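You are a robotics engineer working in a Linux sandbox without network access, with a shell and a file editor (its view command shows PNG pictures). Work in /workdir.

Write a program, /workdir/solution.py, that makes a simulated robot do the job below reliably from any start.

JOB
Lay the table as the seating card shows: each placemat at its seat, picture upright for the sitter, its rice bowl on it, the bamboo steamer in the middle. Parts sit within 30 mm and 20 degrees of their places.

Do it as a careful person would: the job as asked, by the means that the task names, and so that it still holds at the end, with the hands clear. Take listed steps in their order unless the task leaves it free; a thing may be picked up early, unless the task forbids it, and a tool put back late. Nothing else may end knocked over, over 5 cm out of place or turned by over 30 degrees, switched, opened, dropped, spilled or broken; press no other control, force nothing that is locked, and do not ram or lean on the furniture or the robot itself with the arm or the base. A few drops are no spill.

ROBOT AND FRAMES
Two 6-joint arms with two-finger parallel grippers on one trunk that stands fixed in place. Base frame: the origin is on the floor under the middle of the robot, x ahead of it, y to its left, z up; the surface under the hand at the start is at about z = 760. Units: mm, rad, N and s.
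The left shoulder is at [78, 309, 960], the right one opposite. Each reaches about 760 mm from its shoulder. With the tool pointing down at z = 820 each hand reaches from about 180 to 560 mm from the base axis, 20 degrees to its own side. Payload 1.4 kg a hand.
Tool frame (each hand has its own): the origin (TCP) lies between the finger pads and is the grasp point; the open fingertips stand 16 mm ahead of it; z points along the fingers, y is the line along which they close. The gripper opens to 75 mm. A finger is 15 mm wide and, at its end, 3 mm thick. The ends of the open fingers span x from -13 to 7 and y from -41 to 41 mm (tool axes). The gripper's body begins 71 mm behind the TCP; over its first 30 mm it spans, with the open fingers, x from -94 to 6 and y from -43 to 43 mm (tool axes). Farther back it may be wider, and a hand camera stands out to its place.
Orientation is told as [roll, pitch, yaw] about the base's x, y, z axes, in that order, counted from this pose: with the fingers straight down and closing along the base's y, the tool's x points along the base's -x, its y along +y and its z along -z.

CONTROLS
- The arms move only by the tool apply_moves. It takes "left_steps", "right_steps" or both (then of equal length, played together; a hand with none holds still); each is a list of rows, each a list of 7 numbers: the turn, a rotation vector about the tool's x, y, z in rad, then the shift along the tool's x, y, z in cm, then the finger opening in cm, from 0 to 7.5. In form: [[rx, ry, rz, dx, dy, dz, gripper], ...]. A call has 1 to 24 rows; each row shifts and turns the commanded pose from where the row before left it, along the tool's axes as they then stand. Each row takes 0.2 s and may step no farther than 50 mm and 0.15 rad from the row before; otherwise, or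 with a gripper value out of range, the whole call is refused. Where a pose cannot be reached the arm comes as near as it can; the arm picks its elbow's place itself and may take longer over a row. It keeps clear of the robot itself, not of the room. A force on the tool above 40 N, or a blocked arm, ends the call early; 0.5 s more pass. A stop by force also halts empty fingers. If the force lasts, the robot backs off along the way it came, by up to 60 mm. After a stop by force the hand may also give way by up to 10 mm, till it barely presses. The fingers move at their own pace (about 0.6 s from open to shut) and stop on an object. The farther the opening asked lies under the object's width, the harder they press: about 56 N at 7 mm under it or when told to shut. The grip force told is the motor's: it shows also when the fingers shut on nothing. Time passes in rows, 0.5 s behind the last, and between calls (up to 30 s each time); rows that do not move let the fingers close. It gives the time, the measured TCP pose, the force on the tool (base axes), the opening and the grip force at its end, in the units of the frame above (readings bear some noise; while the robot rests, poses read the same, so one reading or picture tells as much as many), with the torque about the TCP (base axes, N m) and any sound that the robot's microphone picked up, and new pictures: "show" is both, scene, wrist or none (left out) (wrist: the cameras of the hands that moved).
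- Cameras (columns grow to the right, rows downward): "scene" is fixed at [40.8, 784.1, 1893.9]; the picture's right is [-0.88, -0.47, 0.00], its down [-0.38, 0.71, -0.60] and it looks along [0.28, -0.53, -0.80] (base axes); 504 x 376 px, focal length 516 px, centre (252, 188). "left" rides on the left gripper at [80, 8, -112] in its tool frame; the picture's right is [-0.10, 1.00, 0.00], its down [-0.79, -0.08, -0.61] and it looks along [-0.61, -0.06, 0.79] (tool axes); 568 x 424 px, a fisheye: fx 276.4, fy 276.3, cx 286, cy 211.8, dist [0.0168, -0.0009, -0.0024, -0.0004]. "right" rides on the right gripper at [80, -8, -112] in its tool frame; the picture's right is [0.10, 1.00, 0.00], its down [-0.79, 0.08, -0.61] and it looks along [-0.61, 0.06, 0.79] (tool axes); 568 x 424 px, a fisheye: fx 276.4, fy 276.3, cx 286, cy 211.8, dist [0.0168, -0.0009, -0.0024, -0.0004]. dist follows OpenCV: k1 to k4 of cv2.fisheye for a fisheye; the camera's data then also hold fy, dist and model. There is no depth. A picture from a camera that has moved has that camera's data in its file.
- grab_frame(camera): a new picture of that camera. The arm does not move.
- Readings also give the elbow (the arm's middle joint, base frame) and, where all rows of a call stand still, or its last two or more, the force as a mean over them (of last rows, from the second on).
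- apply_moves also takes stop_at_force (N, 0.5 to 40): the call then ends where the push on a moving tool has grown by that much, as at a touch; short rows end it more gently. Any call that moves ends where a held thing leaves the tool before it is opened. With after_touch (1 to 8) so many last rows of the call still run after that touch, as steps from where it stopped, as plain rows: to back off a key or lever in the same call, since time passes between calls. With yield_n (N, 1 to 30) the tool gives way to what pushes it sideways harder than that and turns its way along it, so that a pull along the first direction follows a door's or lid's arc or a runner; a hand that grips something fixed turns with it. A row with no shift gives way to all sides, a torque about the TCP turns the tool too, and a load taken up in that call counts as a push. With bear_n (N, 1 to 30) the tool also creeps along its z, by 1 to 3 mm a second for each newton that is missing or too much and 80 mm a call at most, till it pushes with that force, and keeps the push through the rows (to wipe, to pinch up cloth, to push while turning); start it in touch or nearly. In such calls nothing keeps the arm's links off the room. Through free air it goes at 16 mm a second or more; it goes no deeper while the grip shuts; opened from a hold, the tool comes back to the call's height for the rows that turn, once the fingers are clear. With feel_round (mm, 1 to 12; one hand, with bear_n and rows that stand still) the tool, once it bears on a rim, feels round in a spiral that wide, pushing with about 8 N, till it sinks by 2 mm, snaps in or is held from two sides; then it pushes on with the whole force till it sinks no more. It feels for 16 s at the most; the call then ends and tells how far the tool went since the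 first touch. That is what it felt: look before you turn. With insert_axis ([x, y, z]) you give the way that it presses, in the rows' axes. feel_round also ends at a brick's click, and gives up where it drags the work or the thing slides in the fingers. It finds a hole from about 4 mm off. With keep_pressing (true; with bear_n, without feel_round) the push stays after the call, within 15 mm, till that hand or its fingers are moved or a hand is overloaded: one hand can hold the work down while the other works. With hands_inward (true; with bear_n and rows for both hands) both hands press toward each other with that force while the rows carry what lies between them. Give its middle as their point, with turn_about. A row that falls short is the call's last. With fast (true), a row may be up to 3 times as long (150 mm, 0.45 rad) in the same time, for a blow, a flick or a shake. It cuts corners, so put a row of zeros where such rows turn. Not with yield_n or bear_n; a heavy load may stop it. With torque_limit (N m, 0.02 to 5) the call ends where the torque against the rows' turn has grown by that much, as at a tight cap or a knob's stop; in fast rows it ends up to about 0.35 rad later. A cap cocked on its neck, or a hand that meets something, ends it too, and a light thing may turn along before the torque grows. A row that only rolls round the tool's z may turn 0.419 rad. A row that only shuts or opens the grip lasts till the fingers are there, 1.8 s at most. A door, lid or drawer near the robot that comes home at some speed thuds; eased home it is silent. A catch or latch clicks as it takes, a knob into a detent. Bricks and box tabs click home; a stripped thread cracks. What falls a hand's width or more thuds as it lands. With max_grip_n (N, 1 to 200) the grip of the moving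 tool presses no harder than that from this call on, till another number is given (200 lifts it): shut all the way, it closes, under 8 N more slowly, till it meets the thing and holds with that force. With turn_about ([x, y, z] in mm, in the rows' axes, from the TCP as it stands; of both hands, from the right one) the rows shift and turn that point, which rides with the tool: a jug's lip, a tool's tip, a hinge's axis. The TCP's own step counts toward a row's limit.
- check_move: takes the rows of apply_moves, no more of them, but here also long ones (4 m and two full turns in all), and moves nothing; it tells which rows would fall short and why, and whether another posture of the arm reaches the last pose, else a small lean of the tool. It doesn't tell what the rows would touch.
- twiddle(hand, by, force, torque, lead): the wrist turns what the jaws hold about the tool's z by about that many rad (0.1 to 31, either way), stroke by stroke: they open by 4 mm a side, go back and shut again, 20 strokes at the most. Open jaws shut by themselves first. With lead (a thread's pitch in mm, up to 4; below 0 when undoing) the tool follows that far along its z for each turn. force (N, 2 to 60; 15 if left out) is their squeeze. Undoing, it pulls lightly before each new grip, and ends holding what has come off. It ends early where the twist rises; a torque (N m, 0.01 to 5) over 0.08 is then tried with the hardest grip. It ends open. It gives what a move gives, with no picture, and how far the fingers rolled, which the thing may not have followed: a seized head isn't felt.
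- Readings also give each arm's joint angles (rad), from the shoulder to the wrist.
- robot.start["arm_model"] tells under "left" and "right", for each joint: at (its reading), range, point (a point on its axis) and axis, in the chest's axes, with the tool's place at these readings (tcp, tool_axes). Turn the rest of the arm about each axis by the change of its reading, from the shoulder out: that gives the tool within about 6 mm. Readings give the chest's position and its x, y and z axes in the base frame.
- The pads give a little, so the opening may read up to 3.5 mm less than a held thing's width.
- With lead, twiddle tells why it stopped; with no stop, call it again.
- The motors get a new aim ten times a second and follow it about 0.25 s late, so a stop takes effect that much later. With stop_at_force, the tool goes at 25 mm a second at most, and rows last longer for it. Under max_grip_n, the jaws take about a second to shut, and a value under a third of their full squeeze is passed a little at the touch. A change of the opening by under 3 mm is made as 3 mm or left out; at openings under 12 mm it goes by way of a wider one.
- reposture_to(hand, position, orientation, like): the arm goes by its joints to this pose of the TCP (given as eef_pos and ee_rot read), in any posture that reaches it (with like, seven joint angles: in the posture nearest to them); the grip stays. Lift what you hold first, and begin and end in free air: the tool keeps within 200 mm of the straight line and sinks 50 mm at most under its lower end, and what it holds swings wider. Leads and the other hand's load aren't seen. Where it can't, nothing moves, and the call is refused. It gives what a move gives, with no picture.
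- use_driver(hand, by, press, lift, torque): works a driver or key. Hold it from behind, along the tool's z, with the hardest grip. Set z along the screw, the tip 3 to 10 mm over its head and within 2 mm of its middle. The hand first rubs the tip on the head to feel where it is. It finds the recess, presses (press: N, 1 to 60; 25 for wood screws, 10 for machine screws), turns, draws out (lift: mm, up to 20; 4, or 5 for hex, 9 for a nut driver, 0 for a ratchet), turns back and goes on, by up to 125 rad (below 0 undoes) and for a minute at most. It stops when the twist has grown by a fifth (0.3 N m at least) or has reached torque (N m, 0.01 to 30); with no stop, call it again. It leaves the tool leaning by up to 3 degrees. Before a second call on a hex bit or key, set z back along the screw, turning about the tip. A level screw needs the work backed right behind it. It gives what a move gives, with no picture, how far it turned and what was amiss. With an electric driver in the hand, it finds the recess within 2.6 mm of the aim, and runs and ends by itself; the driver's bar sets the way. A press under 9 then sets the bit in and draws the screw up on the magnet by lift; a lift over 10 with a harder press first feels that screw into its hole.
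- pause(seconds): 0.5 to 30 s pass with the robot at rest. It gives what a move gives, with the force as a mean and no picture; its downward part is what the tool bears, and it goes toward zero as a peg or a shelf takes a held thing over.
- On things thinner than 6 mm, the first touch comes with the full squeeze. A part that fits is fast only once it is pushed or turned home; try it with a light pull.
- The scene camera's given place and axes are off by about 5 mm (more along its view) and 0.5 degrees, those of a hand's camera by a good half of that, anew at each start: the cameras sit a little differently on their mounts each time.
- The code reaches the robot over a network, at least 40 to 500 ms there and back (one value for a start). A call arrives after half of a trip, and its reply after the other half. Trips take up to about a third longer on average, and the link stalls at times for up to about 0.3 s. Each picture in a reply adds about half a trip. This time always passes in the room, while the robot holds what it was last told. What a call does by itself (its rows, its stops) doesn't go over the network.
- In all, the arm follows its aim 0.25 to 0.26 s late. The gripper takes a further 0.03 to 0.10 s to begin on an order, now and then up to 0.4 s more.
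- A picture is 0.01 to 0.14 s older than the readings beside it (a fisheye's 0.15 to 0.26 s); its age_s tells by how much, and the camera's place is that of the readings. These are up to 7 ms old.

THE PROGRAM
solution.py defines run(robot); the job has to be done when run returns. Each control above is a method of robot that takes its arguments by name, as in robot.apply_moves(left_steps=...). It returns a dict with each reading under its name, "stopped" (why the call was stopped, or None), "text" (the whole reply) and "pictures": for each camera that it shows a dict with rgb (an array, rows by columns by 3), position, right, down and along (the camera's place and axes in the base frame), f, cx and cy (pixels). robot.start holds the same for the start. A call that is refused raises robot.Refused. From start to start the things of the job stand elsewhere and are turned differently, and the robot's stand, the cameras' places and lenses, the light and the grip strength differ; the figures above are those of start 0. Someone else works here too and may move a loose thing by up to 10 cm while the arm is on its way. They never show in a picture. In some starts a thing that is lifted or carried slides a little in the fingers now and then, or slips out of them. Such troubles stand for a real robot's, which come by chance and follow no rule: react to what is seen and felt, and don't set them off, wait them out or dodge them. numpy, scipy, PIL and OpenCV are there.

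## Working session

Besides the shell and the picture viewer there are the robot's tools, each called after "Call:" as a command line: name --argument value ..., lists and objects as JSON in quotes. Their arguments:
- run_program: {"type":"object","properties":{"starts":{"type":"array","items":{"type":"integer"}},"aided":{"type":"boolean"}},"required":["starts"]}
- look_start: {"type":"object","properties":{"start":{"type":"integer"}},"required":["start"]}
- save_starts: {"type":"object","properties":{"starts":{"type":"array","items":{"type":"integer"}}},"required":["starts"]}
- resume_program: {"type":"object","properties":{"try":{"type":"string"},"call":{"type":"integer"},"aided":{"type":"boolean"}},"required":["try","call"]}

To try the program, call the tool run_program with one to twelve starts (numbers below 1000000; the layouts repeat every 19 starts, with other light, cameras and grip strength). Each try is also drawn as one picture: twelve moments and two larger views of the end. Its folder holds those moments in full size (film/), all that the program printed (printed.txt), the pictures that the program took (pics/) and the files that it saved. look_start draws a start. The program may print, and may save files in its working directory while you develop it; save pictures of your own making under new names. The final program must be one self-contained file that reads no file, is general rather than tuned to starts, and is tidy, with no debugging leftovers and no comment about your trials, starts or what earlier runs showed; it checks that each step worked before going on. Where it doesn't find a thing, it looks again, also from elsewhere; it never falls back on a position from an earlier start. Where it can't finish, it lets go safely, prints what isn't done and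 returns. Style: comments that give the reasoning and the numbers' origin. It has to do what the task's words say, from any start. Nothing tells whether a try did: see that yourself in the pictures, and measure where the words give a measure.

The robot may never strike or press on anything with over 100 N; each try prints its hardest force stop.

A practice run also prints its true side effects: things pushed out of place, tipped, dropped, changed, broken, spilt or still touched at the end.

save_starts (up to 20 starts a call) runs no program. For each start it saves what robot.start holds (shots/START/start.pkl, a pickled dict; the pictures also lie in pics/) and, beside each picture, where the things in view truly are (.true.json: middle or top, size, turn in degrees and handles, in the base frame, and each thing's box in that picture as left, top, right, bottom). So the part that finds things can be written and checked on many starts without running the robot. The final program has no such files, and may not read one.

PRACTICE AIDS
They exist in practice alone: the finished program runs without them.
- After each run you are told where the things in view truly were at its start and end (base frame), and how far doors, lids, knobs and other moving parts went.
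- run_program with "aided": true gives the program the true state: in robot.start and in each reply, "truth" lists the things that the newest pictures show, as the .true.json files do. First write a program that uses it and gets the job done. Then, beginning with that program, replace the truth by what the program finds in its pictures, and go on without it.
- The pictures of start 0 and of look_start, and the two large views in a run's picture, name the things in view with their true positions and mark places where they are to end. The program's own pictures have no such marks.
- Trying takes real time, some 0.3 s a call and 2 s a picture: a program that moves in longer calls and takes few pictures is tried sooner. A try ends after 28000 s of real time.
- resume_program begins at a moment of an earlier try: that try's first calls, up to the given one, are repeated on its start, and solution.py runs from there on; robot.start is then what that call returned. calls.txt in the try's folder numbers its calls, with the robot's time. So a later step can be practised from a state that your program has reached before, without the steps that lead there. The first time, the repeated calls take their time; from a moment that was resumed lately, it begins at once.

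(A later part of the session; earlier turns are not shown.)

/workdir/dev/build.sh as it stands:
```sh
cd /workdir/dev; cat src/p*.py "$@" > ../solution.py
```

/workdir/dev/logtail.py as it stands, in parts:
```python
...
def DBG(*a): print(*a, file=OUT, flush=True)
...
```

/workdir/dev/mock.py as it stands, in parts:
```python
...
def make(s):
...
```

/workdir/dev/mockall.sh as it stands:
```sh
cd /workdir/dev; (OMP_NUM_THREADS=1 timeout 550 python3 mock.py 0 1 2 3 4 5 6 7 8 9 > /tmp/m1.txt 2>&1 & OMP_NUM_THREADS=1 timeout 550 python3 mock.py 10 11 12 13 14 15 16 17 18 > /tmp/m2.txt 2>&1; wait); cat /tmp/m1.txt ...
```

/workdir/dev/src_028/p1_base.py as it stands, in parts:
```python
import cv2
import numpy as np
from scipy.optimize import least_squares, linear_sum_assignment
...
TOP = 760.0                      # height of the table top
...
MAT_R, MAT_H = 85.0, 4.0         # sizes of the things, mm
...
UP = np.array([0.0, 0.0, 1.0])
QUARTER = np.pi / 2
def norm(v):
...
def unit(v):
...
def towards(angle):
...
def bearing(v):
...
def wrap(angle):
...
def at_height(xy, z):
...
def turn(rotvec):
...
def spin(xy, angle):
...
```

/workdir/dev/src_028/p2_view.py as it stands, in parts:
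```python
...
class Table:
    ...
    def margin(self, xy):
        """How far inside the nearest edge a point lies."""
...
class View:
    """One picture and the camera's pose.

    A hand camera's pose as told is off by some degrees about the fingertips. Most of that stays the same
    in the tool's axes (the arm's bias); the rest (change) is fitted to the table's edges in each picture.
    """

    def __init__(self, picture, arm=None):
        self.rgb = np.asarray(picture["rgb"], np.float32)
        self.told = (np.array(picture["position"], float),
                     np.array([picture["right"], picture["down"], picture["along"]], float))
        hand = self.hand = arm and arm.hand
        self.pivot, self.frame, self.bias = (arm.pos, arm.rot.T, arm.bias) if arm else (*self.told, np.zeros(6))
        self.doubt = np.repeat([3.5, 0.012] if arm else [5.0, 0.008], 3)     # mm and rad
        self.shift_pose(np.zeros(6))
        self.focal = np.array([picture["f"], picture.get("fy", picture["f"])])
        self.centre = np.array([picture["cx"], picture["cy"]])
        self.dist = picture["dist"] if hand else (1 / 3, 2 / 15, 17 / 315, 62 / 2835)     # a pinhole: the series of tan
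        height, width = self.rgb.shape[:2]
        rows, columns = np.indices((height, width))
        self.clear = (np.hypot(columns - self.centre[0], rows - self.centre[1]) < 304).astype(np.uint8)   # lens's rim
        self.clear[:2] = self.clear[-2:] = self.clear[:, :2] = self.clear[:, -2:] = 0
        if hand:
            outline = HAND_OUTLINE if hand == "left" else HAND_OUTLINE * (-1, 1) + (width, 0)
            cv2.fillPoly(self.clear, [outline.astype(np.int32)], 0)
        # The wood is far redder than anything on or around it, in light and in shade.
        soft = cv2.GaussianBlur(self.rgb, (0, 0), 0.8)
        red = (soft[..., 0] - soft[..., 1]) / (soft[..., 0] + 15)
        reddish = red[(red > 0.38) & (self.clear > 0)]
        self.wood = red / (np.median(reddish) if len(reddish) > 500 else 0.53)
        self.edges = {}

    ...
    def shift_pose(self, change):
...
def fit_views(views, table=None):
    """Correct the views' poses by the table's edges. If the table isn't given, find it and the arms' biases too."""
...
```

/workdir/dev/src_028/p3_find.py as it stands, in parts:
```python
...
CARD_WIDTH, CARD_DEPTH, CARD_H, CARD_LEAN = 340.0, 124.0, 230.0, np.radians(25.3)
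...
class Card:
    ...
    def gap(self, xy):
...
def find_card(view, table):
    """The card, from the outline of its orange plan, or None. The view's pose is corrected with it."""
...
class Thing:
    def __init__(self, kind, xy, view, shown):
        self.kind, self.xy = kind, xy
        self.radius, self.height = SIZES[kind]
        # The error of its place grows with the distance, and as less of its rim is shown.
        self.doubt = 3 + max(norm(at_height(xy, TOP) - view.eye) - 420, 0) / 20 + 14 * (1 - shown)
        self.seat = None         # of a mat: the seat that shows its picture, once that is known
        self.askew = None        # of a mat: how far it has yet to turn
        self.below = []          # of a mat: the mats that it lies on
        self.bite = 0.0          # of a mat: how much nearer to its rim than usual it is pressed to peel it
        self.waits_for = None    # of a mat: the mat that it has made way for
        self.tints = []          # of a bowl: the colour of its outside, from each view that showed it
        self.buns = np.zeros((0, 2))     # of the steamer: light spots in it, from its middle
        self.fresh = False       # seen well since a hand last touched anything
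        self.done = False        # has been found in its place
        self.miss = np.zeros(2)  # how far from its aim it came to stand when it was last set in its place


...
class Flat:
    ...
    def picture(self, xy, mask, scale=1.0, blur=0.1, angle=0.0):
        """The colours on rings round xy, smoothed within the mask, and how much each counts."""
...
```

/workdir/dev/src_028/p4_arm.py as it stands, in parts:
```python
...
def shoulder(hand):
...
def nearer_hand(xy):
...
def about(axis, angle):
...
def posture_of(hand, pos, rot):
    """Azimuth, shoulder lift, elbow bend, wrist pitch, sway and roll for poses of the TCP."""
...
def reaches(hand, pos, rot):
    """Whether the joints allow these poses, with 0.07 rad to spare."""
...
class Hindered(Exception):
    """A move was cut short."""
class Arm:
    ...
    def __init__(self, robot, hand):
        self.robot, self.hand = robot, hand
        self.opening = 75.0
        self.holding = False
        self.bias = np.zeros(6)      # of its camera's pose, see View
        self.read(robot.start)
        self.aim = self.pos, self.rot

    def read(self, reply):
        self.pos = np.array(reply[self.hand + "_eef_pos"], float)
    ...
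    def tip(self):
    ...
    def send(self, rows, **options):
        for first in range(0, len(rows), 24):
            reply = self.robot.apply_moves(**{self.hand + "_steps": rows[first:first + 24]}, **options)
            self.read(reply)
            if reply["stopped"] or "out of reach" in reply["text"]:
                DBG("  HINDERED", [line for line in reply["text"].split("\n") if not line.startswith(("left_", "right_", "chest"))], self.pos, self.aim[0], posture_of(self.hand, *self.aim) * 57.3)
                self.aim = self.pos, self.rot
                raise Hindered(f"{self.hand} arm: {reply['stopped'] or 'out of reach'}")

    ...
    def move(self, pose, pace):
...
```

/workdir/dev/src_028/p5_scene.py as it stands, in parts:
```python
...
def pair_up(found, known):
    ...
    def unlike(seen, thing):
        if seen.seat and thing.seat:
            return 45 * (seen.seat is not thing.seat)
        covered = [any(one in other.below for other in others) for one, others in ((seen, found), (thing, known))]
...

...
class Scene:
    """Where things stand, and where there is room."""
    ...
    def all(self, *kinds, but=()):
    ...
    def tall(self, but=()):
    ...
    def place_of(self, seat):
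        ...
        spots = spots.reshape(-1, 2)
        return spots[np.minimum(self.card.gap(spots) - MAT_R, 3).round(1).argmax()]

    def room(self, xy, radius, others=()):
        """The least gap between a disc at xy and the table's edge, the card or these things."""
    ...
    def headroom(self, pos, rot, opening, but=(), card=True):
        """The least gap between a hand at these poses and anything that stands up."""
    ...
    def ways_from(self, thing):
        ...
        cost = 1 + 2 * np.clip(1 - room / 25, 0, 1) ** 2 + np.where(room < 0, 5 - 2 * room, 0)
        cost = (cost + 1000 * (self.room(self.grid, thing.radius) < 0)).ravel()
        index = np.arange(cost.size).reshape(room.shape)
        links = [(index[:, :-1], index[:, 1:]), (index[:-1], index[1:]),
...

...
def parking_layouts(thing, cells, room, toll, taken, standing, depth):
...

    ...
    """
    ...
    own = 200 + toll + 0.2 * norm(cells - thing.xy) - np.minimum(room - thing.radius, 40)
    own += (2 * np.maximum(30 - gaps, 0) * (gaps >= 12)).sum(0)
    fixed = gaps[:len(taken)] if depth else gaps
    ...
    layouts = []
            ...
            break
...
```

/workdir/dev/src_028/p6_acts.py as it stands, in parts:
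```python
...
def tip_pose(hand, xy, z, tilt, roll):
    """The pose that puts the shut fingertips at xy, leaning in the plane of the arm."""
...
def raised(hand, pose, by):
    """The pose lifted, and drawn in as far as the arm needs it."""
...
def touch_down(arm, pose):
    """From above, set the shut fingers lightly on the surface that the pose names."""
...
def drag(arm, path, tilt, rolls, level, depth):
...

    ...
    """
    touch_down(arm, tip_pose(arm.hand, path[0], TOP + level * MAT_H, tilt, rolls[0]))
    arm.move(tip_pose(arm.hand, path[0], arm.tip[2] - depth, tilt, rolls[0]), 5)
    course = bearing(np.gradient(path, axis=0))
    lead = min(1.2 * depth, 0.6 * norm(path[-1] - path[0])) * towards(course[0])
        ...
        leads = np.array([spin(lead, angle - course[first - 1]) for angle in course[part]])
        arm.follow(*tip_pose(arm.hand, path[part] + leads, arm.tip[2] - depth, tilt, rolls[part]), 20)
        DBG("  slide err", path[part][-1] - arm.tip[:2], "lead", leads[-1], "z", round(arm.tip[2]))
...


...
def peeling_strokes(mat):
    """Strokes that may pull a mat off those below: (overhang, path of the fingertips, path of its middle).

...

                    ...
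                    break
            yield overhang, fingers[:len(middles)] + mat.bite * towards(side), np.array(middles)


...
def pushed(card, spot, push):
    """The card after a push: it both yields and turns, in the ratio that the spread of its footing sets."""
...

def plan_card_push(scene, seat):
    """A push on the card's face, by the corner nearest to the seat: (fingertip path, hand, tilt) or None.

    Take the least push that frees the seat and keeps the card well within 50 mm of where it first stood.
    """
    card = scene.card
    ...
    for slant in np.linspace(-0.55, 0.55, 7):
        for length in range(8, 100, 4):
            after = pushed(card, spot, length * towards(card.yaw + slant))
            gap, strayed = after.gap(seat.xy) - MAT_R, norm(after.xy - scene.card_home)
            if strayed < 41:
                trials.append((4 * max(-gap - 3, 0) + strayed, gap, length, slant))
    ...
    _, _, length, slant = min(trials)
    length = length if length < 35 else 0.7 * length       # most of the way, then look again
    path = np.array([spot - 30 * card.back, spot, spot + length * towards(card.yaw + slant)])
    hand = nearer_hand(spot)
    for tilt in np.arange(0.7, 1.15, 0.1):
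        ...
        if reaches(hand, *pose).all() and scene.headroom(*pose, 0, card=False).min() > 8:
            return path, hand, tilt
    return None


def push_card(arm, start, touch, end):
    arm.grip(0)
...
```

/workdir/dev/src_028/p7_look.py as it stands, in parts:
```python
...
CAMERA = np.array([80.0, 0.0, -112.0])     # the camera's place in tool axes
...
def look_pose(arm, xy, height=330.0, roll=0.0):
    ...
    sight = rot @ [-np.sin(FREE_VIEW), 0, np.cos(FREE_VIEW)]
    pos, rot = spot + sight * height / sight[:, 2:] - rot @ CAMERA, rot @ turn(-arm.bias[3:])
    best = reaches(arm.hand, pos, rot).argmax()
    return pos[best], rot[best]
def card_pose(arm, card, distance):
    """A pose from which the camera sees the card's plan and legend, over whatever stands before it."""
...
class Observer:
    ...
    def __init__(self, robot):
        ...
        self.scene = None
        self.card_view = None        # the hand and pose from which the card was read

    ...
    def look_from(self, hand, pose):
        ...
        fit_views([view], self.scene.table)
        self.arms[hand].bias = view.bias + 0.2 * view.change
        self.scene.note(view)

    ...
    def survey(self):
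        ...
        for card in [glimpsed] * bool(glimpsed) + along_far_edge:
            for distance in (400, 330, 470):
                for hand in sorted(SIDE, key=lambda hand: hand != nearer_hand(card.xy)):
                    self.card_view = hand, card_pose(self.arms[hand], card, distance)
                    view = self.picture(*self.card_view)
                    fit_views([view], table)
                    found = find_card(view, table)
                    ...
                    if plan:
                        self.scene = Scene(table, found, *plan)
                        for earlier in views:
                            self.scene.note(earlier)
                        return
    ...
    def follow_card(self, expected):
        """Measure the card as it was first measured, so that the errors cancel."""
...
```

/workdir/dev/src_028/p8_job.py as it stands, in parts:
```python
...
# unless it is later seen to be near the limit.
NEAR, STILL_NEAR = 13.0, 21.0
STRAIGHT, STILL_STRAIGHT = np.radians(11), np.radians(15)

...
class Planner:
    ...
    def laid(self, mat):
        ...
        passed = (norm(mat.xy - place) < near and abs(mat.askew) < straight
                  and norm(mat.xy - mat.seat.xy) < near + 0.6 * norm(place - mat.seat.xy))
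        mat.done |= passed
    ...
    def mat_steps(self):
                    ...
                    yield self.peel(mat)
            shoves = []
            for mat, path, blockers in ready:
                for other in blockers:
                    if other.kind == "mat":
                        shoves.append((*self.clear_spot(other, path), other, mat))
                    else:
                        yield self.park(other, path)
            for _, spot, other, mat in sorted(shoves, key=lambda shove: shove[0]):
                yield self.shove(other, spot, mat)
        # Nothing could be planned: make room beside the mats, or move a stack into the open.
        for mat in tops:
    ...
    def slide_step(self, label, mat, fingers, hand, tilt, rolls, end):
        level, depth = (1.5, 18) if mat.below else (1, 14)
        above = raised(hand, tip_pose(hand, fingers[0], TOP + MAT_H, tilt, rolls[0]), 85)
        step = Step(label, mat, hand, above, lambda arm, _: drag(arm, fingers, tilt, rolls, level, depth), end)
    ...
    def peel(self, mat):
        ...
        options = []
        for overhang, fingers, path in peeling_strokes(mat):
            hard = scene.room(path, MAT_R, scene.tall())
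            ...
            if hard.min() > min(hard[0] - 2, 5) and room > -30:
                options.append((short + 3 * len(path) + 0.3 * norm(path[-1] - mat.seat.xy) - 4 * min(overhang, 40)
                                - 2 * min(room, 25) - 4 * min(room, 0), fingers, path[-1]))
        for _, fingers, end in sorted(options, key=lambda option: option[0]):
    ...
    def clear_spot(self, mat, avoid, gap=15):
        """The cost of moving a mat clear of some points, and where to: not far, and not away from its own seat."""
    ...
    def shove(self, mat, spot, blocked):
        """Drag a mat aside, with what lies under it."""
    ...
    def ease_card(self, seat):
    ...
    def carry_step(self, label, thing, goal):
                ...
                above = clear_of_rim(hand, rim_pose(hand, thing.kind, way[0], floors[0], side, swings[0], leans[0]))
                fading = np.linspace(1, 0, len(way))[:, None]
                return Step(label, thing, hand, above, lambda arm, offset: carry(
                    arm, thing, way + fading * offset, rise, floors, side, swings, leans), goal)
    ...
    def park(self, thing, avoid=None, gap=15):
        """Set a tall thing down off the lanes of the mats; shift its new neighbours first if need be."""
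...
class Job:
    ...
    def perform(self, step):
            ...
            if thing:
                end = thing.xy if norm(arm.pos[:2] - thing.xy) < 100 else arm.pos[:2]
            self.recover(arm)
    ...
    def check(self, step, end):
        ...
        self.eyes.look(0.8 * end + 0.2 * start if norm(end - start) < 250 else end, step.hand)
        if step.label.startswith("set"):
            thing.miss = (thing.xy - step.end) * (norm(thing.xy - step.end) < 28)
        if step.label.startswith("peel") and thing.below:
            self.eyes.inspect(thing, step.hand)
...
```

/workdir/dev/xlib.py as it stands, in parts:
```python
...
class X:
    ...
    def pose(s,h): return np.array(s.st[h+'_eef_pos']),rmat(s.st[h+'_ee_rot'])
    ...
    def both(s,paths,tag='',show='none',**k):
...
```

View /workdir/dev/a.png

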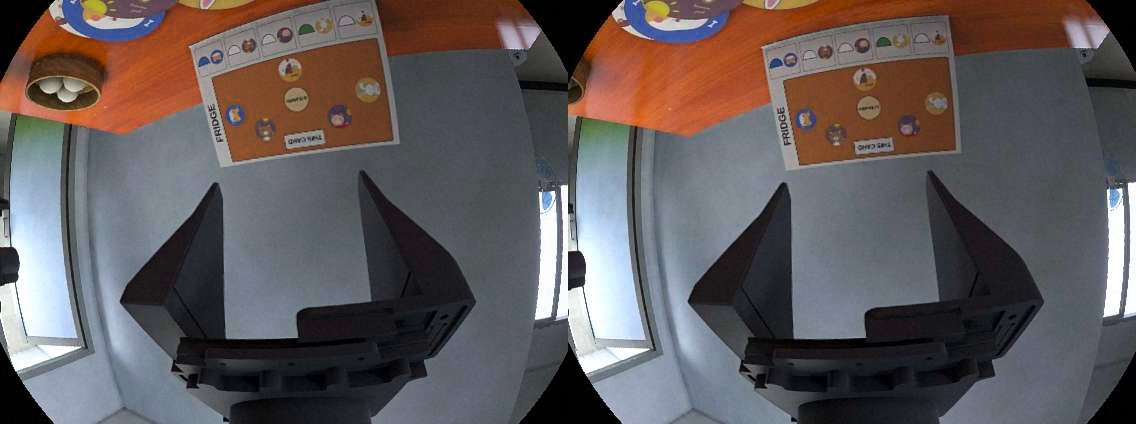

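```bash
cd /workdir/dev; cat > ed.py <<'E'
def sub(f,a,b,n=1):
    p='/workdir/dev/src/'+f if not f.startswith('/') else f
    import glob
    p=glob.glob(p+'*')[0]; s=open(p).read()
    assert s.count(a)==n,(f,s.count(a),a)
    open(p,'w').write(s.replace(a,b))
E
python3 - <<'E'
exec(open('ed.py').read())
# 1 bias frame
sub('p2','''    A hand camera's pose as told is off by some degrees about the fingertips. Most of that stays the same
    in the tool's axes (the arm's bias); the rest (change) is fitted to the table's edges in each picture.
''','''    A hand camera's pose as told is off by some degrees about the fingertips. Most of that stays the same
    in the axes of the wrist (the arm's bias); the rest (change) is fitted to the table's edges in each picture.
''')
sub('p2','''        self.pivot, self.frame, self.bias = (arm.pos, arm.rot.T, arm.bias) if arm else (*self.told, np.zeros(6))
''','''        roll = posture_of(hand, arm.pos, arm.rot)[5] if arm else 0.0
        self.rolled = abs(roll) > 0.5       # the bias is learnt with little roll, and holds less well with more
        self.pivot, self.frame = (arm.pos, about(2, roll) @ arm.rot.T) if arm else self.told
        self.bias = arm.bias if arm else np.zeros(6)
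''')
sub('p3','''        self.doubt = 3 + max(norm(at_height(xy, TOP) - view.eye) - 420, 0) / 20 + 14 * (1 - shown)
''','''        far = norm(at_height(xy, TOP) - view.eye)
        self.doubt = 3 + max(far - 420, 0) / 20 + view.rolled * max(far - 300, 0) / 12 + 14 * (1 - shown)
''')
sub('p7','''rot @ CAMERA, rot @ turn(-arm.bias[3:])
    best''','''rot @ CAMERA, rot @ turn(-arm.bias[3:] @ about(2, roll))
    best''')
sub('p7','''        self.arms[hand].bias = view.bias + 0.2 * view.change
''','''        if not view.rolled:
            self.arms[hand].bias = view.bias + 0.2 * view.change
''')
sub('p7','< 280]','< 210]')
# 2
sub('p7','(400, 330, 470)','(470, 530, 400)')
# 3
sub('p5','return 45 * (seen.seat is not thing.seat)','return -100 if seen.seat is thing.seat else 45')
# 5
sub('p4','''            if reply["stopped"] or "out of reach" in reply["text"]:
''','''            short = [float(mm) for mm in re.findall(r"short by ([\\d.]+) mm", reply["text"])]
            if reply["stopped"] or "out of reach" in reply["text"]:
''')
sub('p4','''                self.aim = self.pos, self.rot
                raise Hindered(f"{self.hand} arm: {reply['stopped'] or 'out of reach'}")
''','''                if reply["stopped"] or max(short, default=np.inf) > 10 or len(rows) > first + 24:
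                    self.aim = self.pos, self.rot
                    raise Hindered(f"{self.hand} arm: {reply['stopped'] or 'out of reach'}")
''')
sub('p1','import cv2\n','import re\n\nimport cv2\n')
sub('p8','norm(arm.pos[:2] - thing.xy) < 100','norm(arm.pos[:2] - thing.xy) < thing.radius + 45')
# 4
sub('p8','''                fading = np.linspace(1, 0, len(way))[:, None]
''','''                # What the hand finds amiss at the start holds only for postures near to that one.
                fading = np.exp(-(norm(way - way[0])[:, None] / 250) ** 2)
''')
sub('p8','''            thing.miss = (thing.xy - step.end) * (norm(thing.xy - step.end) < 28)''',
'''            thing.miss = (thing.xy - step.end) * (norm(end - start) < 60 and norm(thing.xy - step.end) < 28)''')
sub('p8','NEAR, STILL_NEAR = 13.0, 21.0','NEAR, STILL_NEAR = 14.0, 21.0')
sub('p8','np.radians(11), np.radians(15)','np.radians(11.5), np.radians(14.5)')
sub('p8','''near + 0.6 * norm(place - mat.seat.xy))''','''min(near + 0.45 * norm(place - mat.seat.xy), 26))''')
# 6
sub('p6','''            yield overhang, fingers[:len(middles)] + mat.bite * towards(side), np.array(middles)''',
'''            turned = wrap(bearing(finger - middles[-1]) - side)
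            yield overhang, fingers[:len(middles)] + mat.bite * towards(side), np.array(middles), turned''')
sub('p6','(overhang, path of the fingertips, path of its middle).','(overhang, path of the fingertips, of its middle, its turn).')
sub('p8','for overhang, fingers, path in peeling_strokes(mat):','for overhang, fingers, path, turned in peeling_strokes(mat):')
sub('p8','''                options.append((short + 3 * len(path) + 0.3 * norm(path[-1] - mat.seat.xy) - 4 * min(overhang, 40)
                                - 2 * min(room, 25) - 4 * min(room, 0), fingers, path[-1]))''',
'''                to_go = 0.3 * norm(path[-1] - mat.seat.xy) + 35 * abs((mat.askew or 0.0) - turned)
                options.append((short + 3 * len(path) + to_go - 4 * min(overhang, 40)
                                - 2 * min(room, 25) - 4 * min(room, 0), fingers, path[-1]))''')
# 7
sub('p5','''        cost = (cost + 1000 * (self.room(self.grid, thing.radius) < 0)).ravel()
''','''        cost += 4 * np.maximum(-self.room(self.grid, thing.radius, self.tall([thing])), 0)     # parking is much work
        cost = (cost + 1000 * (self.room(self.grid, thing.radius) < 0)).ravel()
''')
sub('p8','''            shoves = []
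            for mat, path, blockers in ready:
                for other in blockers:
                    if other.kind == "mat":
                        shoves.append((*self.clear_spot(other, path), other, mat))
                    else:
                        yield self.park(other, path)
            for _, spot, other, mat in sorted(shoves, key=lambda shove: shove[0]):
                yield self.shove(other, spot, mat)
''','''            blocks = [(other, path, mat) for mat, path, blockers in ready for other in blockers]
            shoves = [(*self.clear_spot(other, path), other, mat) for other, path, mat in blocks if other.kind == "mat"]
            for _, spot, other, mat in sorted(shoves, key=lambda shove: shove[0]):
                yield self.shove(other, spot, mat)
            for other, path, _ in blocks:
                if other.kind != "mat":
                    yield self.park(other, path)
''')
sub('p5','''    own += (2 *''','''    own += 80 * (cells[:, 1] * thing.xy[1] < -1e4)       # from the other half, it may have to change hands
    own += (2 *''')
# 8 depth
sub('p8','''        level, depth = (1.5, 18) if mat.below else (1, 14)
''','''        level, depth = (1.5, 18) if mat.below else (1, 14 + 5 * mat.slips)
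''')
sub('p3','''        self.waits_for = None ''','''        self.slips = 0           # of a mat: how often in a row the fingers have slid over it, up to 3
        self.waits_for = None ''')
sub('p6','''    touch_down(arm, tip_pose(arm.hand, path[0], TOP + level * MAT_H, tilt, rolls[0]))
    arm.move(tip_pose(arm.hand, path[0], arm.tip[2] - depth, tilt, rolls[0]), 5)
''','''    depths = depth + 0.04 * np.maximum(norm(path - shoulder(arm.hand)) - 480, 0)      # far out, the arm is softer
    touch_down(arm, tip_pose(arm.hand, path[0], TOP + level * MAT_H, tilt, rolls[0]))
    arm.move(tip_pose(arm.hand, path[0], arm.tip[2] - depths[0], tilt, rolls[0]), 5)
''')
sub('p6','arm.tip[2] - depth, tilt, rolls[part])','arm.tip[2] - depths[part], tilt, rolls[part])')
sub('p8','''        if step.label.startswith("peel") and thing.below:''','''        if step.label.startswith(("drag", "turn")):
            slipped = norm(thing.xy - start) < 0.65 * norm(end - start) - 5
            thing.slips = min(thing.slips + 1, 3) * slipped
        if step.label.startswith("peel") and thing.below:''')
E
sed -n '/def follow_card/,/return bool/p' src/p7*; grep -n "card" src/p8* | head -30
```

```text
    def follow_card(self, expected):
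        """Measure the card as it was first measured, so that the errors cancel."""
        view = self.picture(*self.card_view)
        fit_views([view], self.scene.table)
        found = find_card(view, self.scene.table)
        DBG("  card", found and (found.xy, np.degrees(found.yaw)), "expected", expected.xy, np.degrees(expected.yaw))
        self.scene.card = found or expected
        return bool(found)
21:        self.card_pushes = 4     # that may still be made
90:            if scene.card.gap(seat.xy) - MAT_R < -10 and self.card_pushes:
91:                yield self.ease_card(seat)
194:    def ease_card(self, seat):
195:        how = plan_card_push(self.scene, seat)
200:        return Step("ease the card off a seat", None, hand, raised(hand, poses[0], 70),
201:                    lambda arm, _: push_card(arm, *poses), pushed(self.scene.card, path[1], path[2] - path[1]))
331:            found = self.eyes.follow_card(step.end)
332:            self.planner.card_pushes = (self.planner.card_pushes - 1) * found
```

```bash
cd /workdir/dev; python3 - <<'E'
exec(open('ed.py').read())
sub('p7','''        view = self.picture(*self.card_view)
        fit_views([view], self.scene.table)
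        found = find_card(view, self.scene.table)
        DBG("  card", found and (found.xy, np.degrees(found.yaw)), "expected", expected.xy, np.degrees(expected.yaw))
        self.scene.card = found or expected
        return bool(found)
''','''        hand, pose, bias = self.card_view
        for rise in (0, 15, -15):
            view = self.picture(hand, (pose[0] + rise * UP, pose[1]))
            view.bias = bias
            view.shift_pose(np.zeros(6))
            found = find_card(view, self.scene.table)
            DBG("  card", found and (found.xy, np.degrees(found.yaw)), "expected", expected.xy, np.degrees(expected.yaw))
            if found:
                break
        self.scene.card = found or expected
        return bool(found)
''')
sub('p7','''                    self.card_view = hand, card_pose(self.arms[hand], card, distance)
                    view = self.picture(*self.card_view)
''','''                    pose = card_pose(self.arms[hand], card, distance)
                    view = self.picture(hand, pose)
''')
sub('p7','''                        self.scene = Scene(table, found, *plan)
''','''                        self.scene = Scene(table, found, *plan)
                        self.card_view = hand, pose, view.bias + view.change
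''')
sub('p7','# the hand and pose from which the card was read','# the hand, pose and camera correction with which the card was read')
sub('p6','''def plan_card_push(scene, seat):
    """A push on the card's face, by the corner nearest to the seat: (fingertip path, hand, tilt) or None.

    Take the least push that frees the seat and keeps the card well within 50 mm of where it first stood.
    """''','''def plan_card_push(scene, seat, slack):
    """A push on the card's face, by the corner nearest to the seat: (fingertip path, hand, tilt, card after) or None.

    Take the least push that frees the seat and keeps the card well within 50 mm of where it first stood.
    The fingers go farther by slack, which earlier pushes have shown to get lost.
    """''')
sub('p6','''            if strayed < 41:''','''            if strayed < 40:''')
sub('p6','for length in range(8, 100, 4):','for length in range(6, 100, 2):')
sub('p6','''    length = length if length < 35 else 0.7 * length       # most of the way, then look again
    path = np.array([spot - 30 * card.back, spot, spot + length * towards(card.yaw + slant)])
''','''    length, way = length if length < 35 else 0.7 * length, towards(card.yaw + slant)      # most of it, then look again
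    path = np.array([spot - 30 * card.back, spot, spot + (length + slack) * way])
''')
sub('p6','            return path, hand, tilt\n','            return path, hand, tilt, pushed(card, spot, length * way)\n')
sub('p8','''        how = plan_card_push(self.scene, seat)
        if how is None:
            return None
        path, hand, tilt = how
''','''        how = plan_card_push(self.scene, seat, self.card_slack)
        if how is None:
            return None
        path, hand, tilt, after = how
''')
sub('p8','''raised(hand, poses[0], 70),
                    lambda arm, _: push_card(arm, *poses), pushed(self.scene.card, path[1], path[2] - path[1]))''','''raised(hand, poses[0], 70),
                    lambda arm, _: push_card(arm, *poses), after)''')
sub('p8','''        self.card_pushes = 4     # that may still be made
''','''        self.card_pushes = 5     # that may still be made
        self.card_slack = 0.0
''')
sub('p8','''        else:
            found = self.eyes.follow_card(step.end)
            self.planner.card_pushes = (self.planner.card_pushes - 1) * found
''','''        else:
            self.check_card(step.end)

    def check_card(self, expected):
        planner, before = self.planner, self.scene.card
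        found = self.eyes.follow_card(expected)
        planner.card_pushes = (planner.card_pushes - 1) * found
        # The card's middle goes about half as far as the corner that is pushed.
        short = (expected.xy - self.scene.card.xy) @ unit(expected.xy - before.xy)
        planner.card_slack = np.clip(planner.card_slack + 1.5 * short, -10, 20)
''')
sub('p8','''        if step.label.startswith("set"):''','''        if min(self.scene.card.gap(xy) for xy in (end, thing.xy)) < thing.radius + 6 and thing.kind == "mat":
            self.eyes.follow_card(self.scene.card)       # a mat can nudge the card
        if step.label.startswith("set"):''')
sub('p5','''        return spots[np.minimum(self.card.gap(spots) - MAT_R, 3).round(1).argmax()]''',
'''        gap = 3 + max(norm(self.card.xy - self.card_home) - 39, 0)      # more if the card must not go any farther
        return spots[np.minimum(self.card.gap(spots) - MAT_R, gap).round(1).argmax()]''')
E
sh build.sh logtail.py; sh mockall.sh
```

```text
Traceback (most recent call last):
  File "/workdir/dev/mock.py", line 79, in <module>
    for s in sys.argv[1:]: sim(int(s))
                           ~~~^^^^^^^^
  File "/workdir/dev/mock.py", line 46, in sim
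    rng=np.random.default_rng(seed); pl=make(s); sc=pl.scene; log=[]; ims=[]; t0=time.time()
                                        ~~~~^^^
  File "/workdir/dev/mock.py", line 26, in make
    th=Thing(kind,xy,NS(eye=at_height(xy,1000.)),1); sc.things.append(th); th.z=t['centre'][2]
  File "<string>", line 334, in __init__
AttributeError: 'types.SimpleNamespace' object has no attribute 'rolled'
Traceback (most recent call last):
  File "/workdir/dev/mock.py", line 79, in <module>
    for s in sys.argv[1:]: sim(int(s))
                           ~~~^^^^^^^^
  File "/workdir/dev/mock.py", line 46, in sim
    rng=np.random.default_rng(seed); pl=make(s); sc=pl.scene; log=[]; ims=[]; t0=time.time()
                                        ~~~~^^^
  File "/workdir/dev/mock.py", line 26, in make
    th=Thing(kind,xy,NS(eye=at_height(xy,1000.)),1); sc.things.append(th); th.z=t['centre'][2]
  File "<string>", line 334, in __init__
AttributeError: 'types.SimpleNamespace' object has no attribute 'rolled'
```

```bash
cd /workdir/dev; sed -i 's/NS(eye=at_height(xy,1000.))/NS(eye=at_height(xy,1000.),rolled=False)/' mock.py; sh mockall.sh
```

```text
0 26 kkkpppdpppddddddddddcccccc ok cardgap [65, 8] 2s
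1 28 kkkKKpppdpppdddddTddddcccccc ok cardgap [-17, 126] 3s
2 29 kkkpppddppTdddSdddTddTdcccccc ok cardgap [-3, 60] 2s
3 27 kkkKKpppdpppdddddddTdcccccc ok cardgap [120, -3] 2s
4 27 kkkKKpppdpppddddSddddcccccc ok cardgap [-23, 133] 2s
5 25 kkkKKpppdppdddSddddcccccc ok cardgap [66, -20] 3s
6 28 kkkppppdddppppddSdddddcccccc ok cardgap [28, 28] 3s
7 24 HkkpppdppdddSddTddcccccc ok cardgap [28, 28] 2s
8 28 kkkKKppppdddpppdSdddddcccccc ok cardgap [81, -3] 2s
9 25 kkkpppdpppddddSddddcccccc ok cardgap [28, 28] 2s
10 22 kkkpppdppdddSdddcccccc ok cardgap [52, -1] 2s
11 28 kkkppppdddppppSddSddddcccccc ok cardgap [28, 28] 3s
12 25 kkkKKpppdppdddSddddcccccc ok cardgap [-11, 86] 2s
13 24 kkkpppdppdddSSddddcccccc ok cardgap [28, 28] 2s
14 24 kkkpppddppTddSdTddcccccc ok cardgap [28, 28] 2s
15 27 kkkKKpppdppdddSddddddcccccc ok cardgap [65, -15] 3s
16 26 kkkKKpppddppddddTdddcccccc ok cardgap [121, -3] 2s
17 26 kkkpppddppSSdddTddddcccccc ok cardgap [28, 28] 2s
18 29 HkkKpppdddTdppppdSdddddcccccc ok cardgap [98, -3] 3s
```

```bash
cd /workdir/dev; cat > t42.py <<'E'
import sys; sys.argv=['x']
exec(open('mock.py').read().split("if __name__")[0])
for s in (1,3,4,5,8,12,15,16,18):
    pl=make(s); sc=pl.scene; c0=sc.card
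    seat=min(sc.seats,key=lambda x:sc.card.gap(x.xy))
    print(s,'card',c0.xy,round(np.degrees(c0.yaw)),'seat local',spin(seat.xy-c0.xy,-c0.yaw),'gap',round(c0.gap(seat.xy)-85),'edge margin',round(sc.table.margin(c0.xy)),end=' -> ')
    for i in range(4):
        st=pl.ease_card(seat)
        if not st or sc.card.gap(seat.xy)-85>-10: break
        sc.card=st.end; print(spin(sc.card.xy-c0.xy,-c0.yaw),round(np.degrees(sc.card.yaw-c0.yaw)),round(sc.card.gap(seat.xy)-85),end=' | ')
    print()
E
python3 t42.py
```

```text
1 card [796.  96.] 14 seat local [-55.1 198.2] gap -57 edge margin 119 -> 
3 card [ 769. -125.] 1 seat local [ -96.7 -195.7] gap -42 edge margin 103 -> [17.9 -1.2] 5 -15 | [25.1  1.1] 7 -3 | 
4 card [751.  93.] 1 seat local [-54.7 172.9] gap -82 edge margin 157 -> [27.7  1.8] -7 -43 | [39.5 -2.5] -10 -23 | 
5 card [707. -14.] -3 seat local [ -22.6 -210.3] gap -45 edge margin 164 -> 
8 card [756. -18.] 5 seat local [ -90.8 -217.3] gap -30 edge margin 125 -> 
12 card [713.  16.] 4 seat local [-55.5 210.6] gap -44 edge margin 151 -> 
15 card [773. -58.] -2 seat local [ -35.1 -214. ] gap -41 edge margin 152 -> 
16 card [732. -81.] 8 seat local [ -85.8 -182.4] gap -58 edge margin 134 -> 
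18 card [773. -11.] 8 seat local [-125.8 -202.8] gap -13 edge margin 101 -> 
```

```bash
cd /workdir/dev; sed -i 's/c0=sc.card$/c0=sc.card; sc.things=sc.all("mat")/' t42.py; python3 t42.py
```

```text
1 card [796.  96.] 14 seat local [-55.1 198.2] gap -57 edge margin 119 -> [27.7  1.8] -7 -37 | [39.4 -5.9] -10 -17 | 
3 card [ 769. -125.] 1 seat local [ -96.7 -195.7] gap -42 edge margin 103 -> [17.9 -1.2] 5 -15 | [25.1  1.1] 7 -3 | 
4 card [751.  93.] 1 seat local [-54.7 172.9] gap -82 edge margin 157 -> [27.7  1.8] -7 -43 | [39.5 -2.5] -10 -23 | 
5 card [707. -14.] -3 seat local [ -22.6 -210.3] gap -45 edge margin 164 -> [19.2 19.8] 3 -28 | [27.1 28.8] 5 -20 | 
8 card [756. -18.] 5 seat local [ -90.8 -217.3] gap -30 edge margin 125 -> [15.5  3.5] 4 -12 | [21.6  7. ] 5 -3 | 
12 card [713.  16.] 4 seat local [-55.5 210.6] gap -44 edge margin 151 -> [ 19.2 -19.8] -3 -24 | [ 37.5 -13.5] -9 -11 | 
15 card [773. -58.] -2 seat local [ -35.1 -214. ] gap -41 edge margin 152 -> [19.2 19.8] 3 -24 | [27.1 28.8] 5 -15 | 
16 card [732. -81.] 8 seat local [ -85.8 -182.4] gap -58 edge margin 134 -> [22.8 -1.5] 6 -20 | [32.4  1.7] 8 -3 | 
18 card [773. -11.] 8 seat local [-125.8 -202.8] gap -13 edge margin 101 -> [ 7.  -0.5] 2 -3 | 
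```

```bash
cd /workdir/dev; python3 - <<'E'
import cv2,glob,numpy as np
print(sorted(glob.glob('/workdir/shots/5/pics/*')))
ims=[]
for s in (5,15,12,1):
    f=[f for f in glob.glob(f'/workdir/shots/{s}/pics/*scene.png')][0]
    im=cv2.imread(f); ims.append(cv2.resize(im[:260,:340],None,fx=2,fy=2,interpolation=cv2.INTER_CUBIC))
cv2.imwrite('a.png',np.vstack([np.hstack(ims[:2]),np.hstack(ims[2:])]))
E
```

```text
['/workdir/shots/5/pics/000_left.json', '/workdir/shots/5/pics/000_left.png', '/workdir/shots/5/pics/000_left.true.json', '/workdir/shots/5/pics/000_right.json', '/workdir/shots/5/pics/000_right.png', '/workdir/shots/5/pics/000_right.true.json', '/workdir/shots/5/pics/000_scene.json', '/workdir/shots/5/pics/000_scene.png', '/workdir/shots/5/pics/000_scene.true.json']
```

View /workdir/dev/a.png

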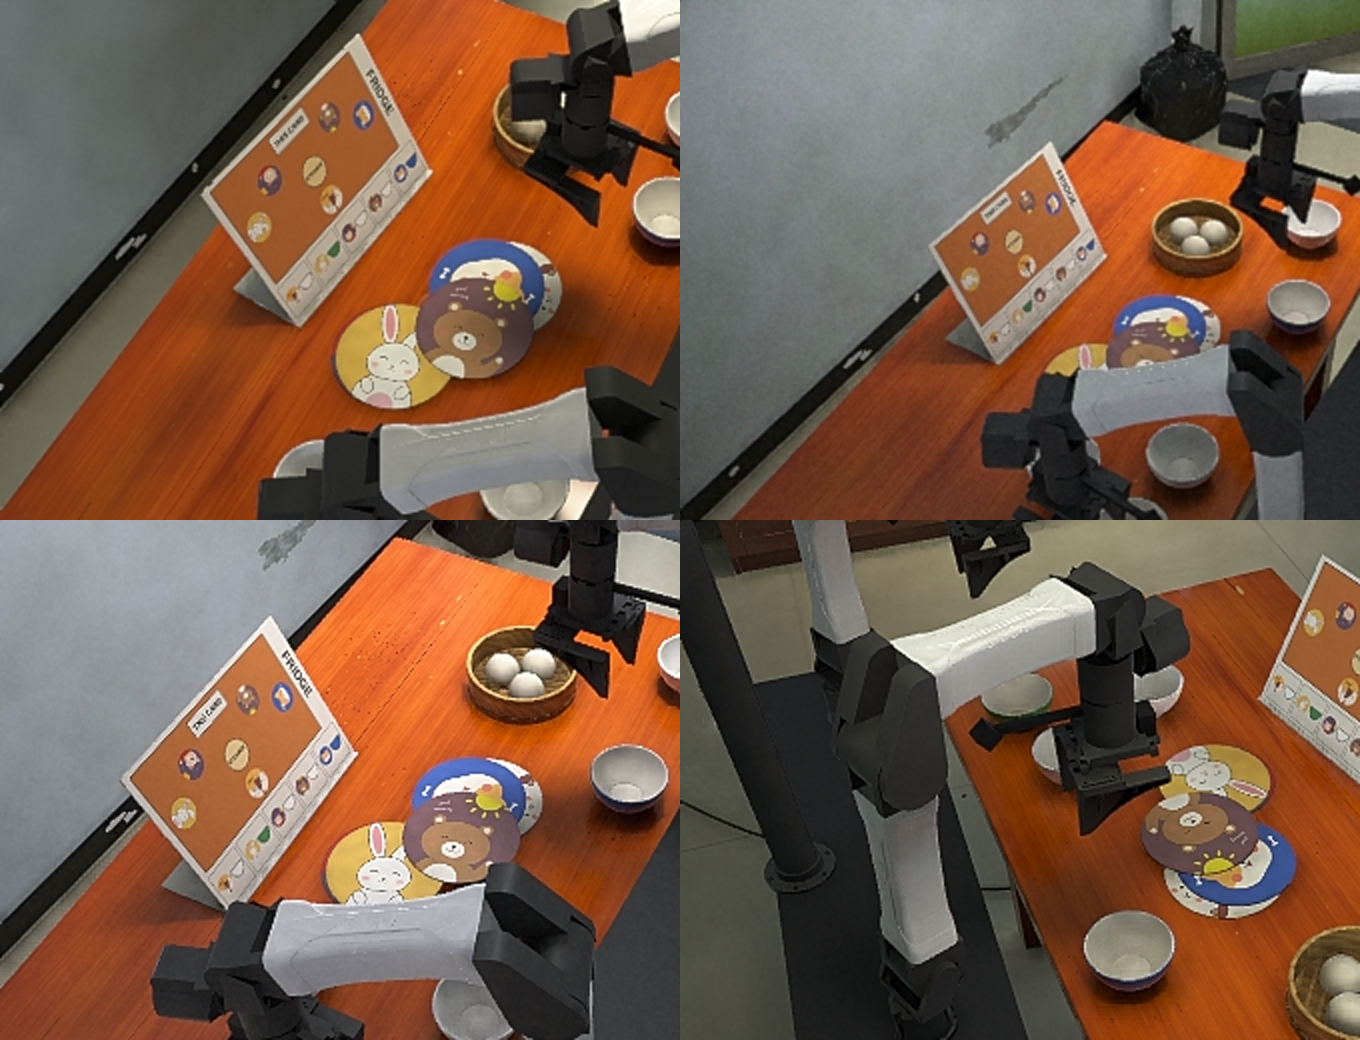

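```bash
cd /workdir/dev; python3 - <<'E'
import re
p='src/p6_acts.py'; s=open(p).read()
a=s.index('def plan_card_push'); b=s.index('def push_card')
s=s[:a]+'''def plan_card_push(scene, seat, slack):
    """A push on the card by its corner nearest to the seat: (hand, three poses, the card after it) or None.

    Take the least push that frees the seat and keeps the card well within 50 mm of where it first stood.
    The fingers go farther by slack, which earlier pushes have shown to get lost.
    """
    card = scene.card
    end = np.sign((seat.xy - card.xy) @ card.left)
    spot = card.foot + 9 * card.back + end * CARD_WIDTH / 2 * card.left
    before, beside = (card.foot - seat.xy) @ card.back, end * (seat.xy - spot) @ card.left
    if beside > max(30, 2 * before):
        # The seat lies beside the card: the straight back of the fingers pushes on the board's edge.
        inward, touch = card.yaw - end * QUARTER, spot + 25 * card.back + 10 * end * card.left
    else:
        inward = card.yaw
        touch = spot = spot - 22 * end * card.left
    trials = []
    for angle in inward + np.linspace(-0.4, 0.4, 5):
        for length in range(4, 100, 2):
            after = pushed(card, spot, length * towards(angle))
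            gap, strayed = after.gap(seat.xy) - MAT_R, norm(after.xy - scene.card_home)
            if strayed < 40:
                trials.append((4 * max(-gap - 3, 0) + strayed, gap, length, angle, norm(after.xy - card.xy)))
    if not trials or min(trials)[1] < card.gap(seat.xy) - MAT_R + 4:
        return None
    _, _, length, angle, shift = min(trials)
    length *= 1 if shift < 20 else 0.7       # most of a long way, then look again
    path = np.array([touch - 30 * towards(inward), touch, touch + (length + slack) * towards(angle)])
    hand = nearer_hand(spot)
    for tilt in np.arange(0.7, 1.15, 0.1):
        poses = tip_pose(hand, path, TOP + 25, tilt, -end * QUARTER)
        if reaches(hand, *poses).all() and scene.headroom(*poses, 0, card=False).min() > 8:
            return hand, list(zip(*poses)), pushed(card, spot, length * towards(angle))
    return None


'''+s[b:]
open(p,'w').write(s)
exec(open('ed.py').read())
sub('p8','''        path, hand, tilt, after = how
        poses = list(zip(*tip_pose(hand, path, TOP + 25, tilt, QUARTER)))
''','''        hand, poses, after = how
''')
sub('p8','''        # The card's middle goes about half as far as the corner that is pushed.
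''','''        # The card's middle goes less far than the corner that is pushed.
''')
sub('p8','1.5 * short','1.2 * short')
E
sed -i 's/st=pl.ease_card(seat)/st=pl.ease_card(seat); st and print("tilt %.1f"%np.arccos(-st.above[1][2,2]),st.above[0].round(),end=" ")/' t42.py; python3 t42.py
```

```text
1 card [796.  96.] 14 seat local [-55.1 198.2] gap -57 edge margin 119 -> tilt 0.9 [667. 218. 865.] [27.5  2.6] -7 -38 | tilt 1.0 [709. 241. 864.] [39.1 -5.5] -10 -17 | 
3 card [ 769. -125.] 1 seat local [ -96.7 -195.7] gap -42 edge margin 103 -> tilt 0.8 [ 677. -272.  866.] [17.8 -1.7] 5 -15 | tilt 0.9 [ 707. -279.  865.] [25.   0.6] 7 -3 | 
4 card [751.  93.] 1 seat local [-54.7 172.9] gap -82 edge margin 157 -> tilt 0.8 [654. 238. 866.] [27.5  2.6] -7 -43 | tilt 0.9 [700. 250. 865.] [39.3 -1.7] -10 -23 | 
5 card [707. -14.] -3 seat local [ -22.6 -210.3] gap -45 edge margin 164 -> tilt 0.7 [ 657. -221.  867.] [-2.8 27.8] -3 -16 | tilt 0.7 [ 644. -191.  867.] [ 0.8 39.1] -4 -5 | 
8 card [756. -18.] 5 seat local [ -90.8 -217.3] gap -30 edge margin 125 -> tilt 0.9 [ 673. -172.  865.] [15.5  3.5] 4 -12 | tilt 0.9 [ 699. -172.  865.] [21.6  7.1] 5 -3 | 
12 card [713.  16.] 4 seat local [-55.5 210.6] gap -44 edge margin 151 -> tilt 0.7 [660. 222. 867.] [ -2.7 -26.6] 3 -15 | tilt 0.7 [647. 193. 867.] [ -3.2 -38.2] 5 -3 | 
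15 card [773. -58.] -2 seat local [ -35.1 -214. ] gap -41 edge margin 152 -> tilt 0.8 [ 726. -264.  866.] [ 0.8 25.5] -2 -14 | tilt 0.8 [ 720. -238.  866.] [ 1.6 36.3] -3 -3 | 
16 card [732. -81.] 8 seat local [ -85.8 -182.4] gap -58 edge margin 134 -> tilt 0.8 [ 659. -237.  866.] [22.6 -2.1] 6 -20 | tilt 0.9 [ 698. -242.  865.] [32.3 -5.5] 9 -3 | 
18 card [773. -11.] 8 seat local [-125.8 -202.8] gap -13 edge margin 101 -> tilt 0.9 [ 699. -169.  865.] [ 6.9 -0.7] 2 -3 | 
```

```bash
cd /workdir/dev; python3 - <<'E'
exec(open('ed.py').read())
sub('p6','''                trials.append((4 * max(-gap - 3, 0) + strayed, gap, length, angle, norm(after.xy - card.xy)))''',
'''                risk = (max(3 - gap, 0) / 24) ** 4 + (strayed / 42) ** 4
                trials.append((risk, gap, length, angle, norm(after.xy - card.xy)))''')
sub('p6','''    Take the least push that frees the seat and keeps the card well within 50 mm of where it first stood.
''','''    The card may end 50 mm from where it stood and the mat 30 mm from its seat: use a like share of both.
''')
E
python3 t42.py | cut -c1-200; sh build.sh logtail.py; sh mockall.sh
```

```text
1 card [796.  96.] 14 seat local [-55.1 198.2] gap -57 edge margin 119 -> tilt 0.9 [667. 218. 865.] [27.5  2.6] -7 -38 | tilt 1.0 [709. 241. 864.] [39.1 -5.5] -10 -17 | 
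3 card [ 769. -125.] 1 seat local [ -96.7 -195.7] gap -42 edge margin 103 -> tilt 0.8 [ 677. -272.  866.] [16.2 -1.5] 4 -18 | tilt 0.9 [ 704. -279.  865.] [23.4  0.7] 6 -6 | 
4 card [751.  93.] 1 seat local [-54.7 172.9] gap -82 edge margin 157 -> tilt 0.8 [654. 238. 866.] [27.5  2.6] -7 -43 | tilt 0.9 [700. 250. 865.] [39.3 -1.7] -10 -23 | 
5 card [707. -14.] -3 seat local [ -22.6 -210.3] gap -45 edge margin 164 -> tilt 0.7 [ 657. -221.  867.] [ 0.7 22.9] -2 -21 | tilt 0.7 [ 652. -197.  867.] [ 1.3 32. ] -3 -12 | 
8 card [756. -18.] 5 seat local [ -90.8 -217.3] gap -30 edge margin 125 -> tilt 0.8 [ 674. -172.  866.] [13.8  3.1] 3 -14 | tilt 0.9 [ 696. -172.  865.] [18.5  7.3] 4 -6 | 
12 card [713.  16.] 4 seat local [-55.5 210.6] gap -44 edge margin 151 -> tilt 0.7 [660. 222. 867.] [ -2.1 -20.8] 3 -21 | tilt 0.7 [650. 199. 867.] [ -2.7 -30.8] 4 -11 | 
15 card [773. -58.] -2 seat local [ -35.1 -214. ] gap -41 edge margin 152 -> tilt 0.8 [ 726. -264.  866.] [ 0.6 20.4] -2 -20 | tilt 0.8 [ 721. -243.  866.] [ 0.  28.6] -3 -11 | 
16 card [732. -81.] 8 seat local [ -85.8 -182.4] gap -58 edge margin 134 -> tilt 0.8 [ 659. -237.  866.] [20.2 -1.9] 5 -24 | tilt 0.9 [ 693. -241.  865.] [29.5 -1.9] 8 -8 | 
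18 card [773. -11.] 8 seat local [-125.8 -202.8] gap -13 edge margin 101 -> tilt 0.9 [ 699. -169.  865.] [8.6 1.9] 2 0 | 
0 26 kkkpppdpppddddddddddcccccc ok cardgap [65, 8] 2s
1 28 kkkKKpppdpppdddddTddddcccccc ok cardgap [-17, 126] 3s
2 29 kkkpppddppTdddSdddTddTdcccccc ok cardgap [-3, 60] 2s
3 27 kkkKKpppdpppddTddddddcccccc ok cardgap [120, -6] 2s
4 27 kkkKKpppdpppddddSddddcccccc ok cardgap [-23, 133] 2s
5 26 kkkKKpppdppdddSdddddcccccc ok cardgap [54, -12] 2s
6 28 kkkppppdddppppddSdddddcccccc ok cardgap [28, 28] 2s
7 24 HkkpppdppdddSddTddcccccc ok cardgap [28, 28] 2s
8 27 kkkKKppppdddpppdSddddcccccc ok cardgap [80, -6] 2s
9 25 kkkpppdpppddddSddddcccccc ok cardgap [28, 28] 2s
10 22 kkkpppdppdddSdddcccccc ok cardgap [52, -1] 2s
11 28 kkkppppdddppppSddSddddcccccc ok cardgap [28, 28] 3s
12 24 kkkKKpppdppdddSdddcccccc ok cardgap [-11, 54] 1s
13 24 kkkpppdppdddSSddddcccccc ok cardgap [28, 28] 2s
14 24 kkkpppddppTddSdTddcccccc ok cardgap [28, 28] 2s
15 27 kkkKKpppdppdddSSdTdddcccccc ok cardgap [56, -11] 2s
16 26 kkkKKpppddppddddTdddcccccc ok cardgap [124, -8] 1s
17 26 kkkpppddppSSdddTddddcccccc ok cardgap [28, 28] 2s
18 29 HkkKpppdddTdppppdSdddddcccccc ok cardgap [96, 0] 2s
```

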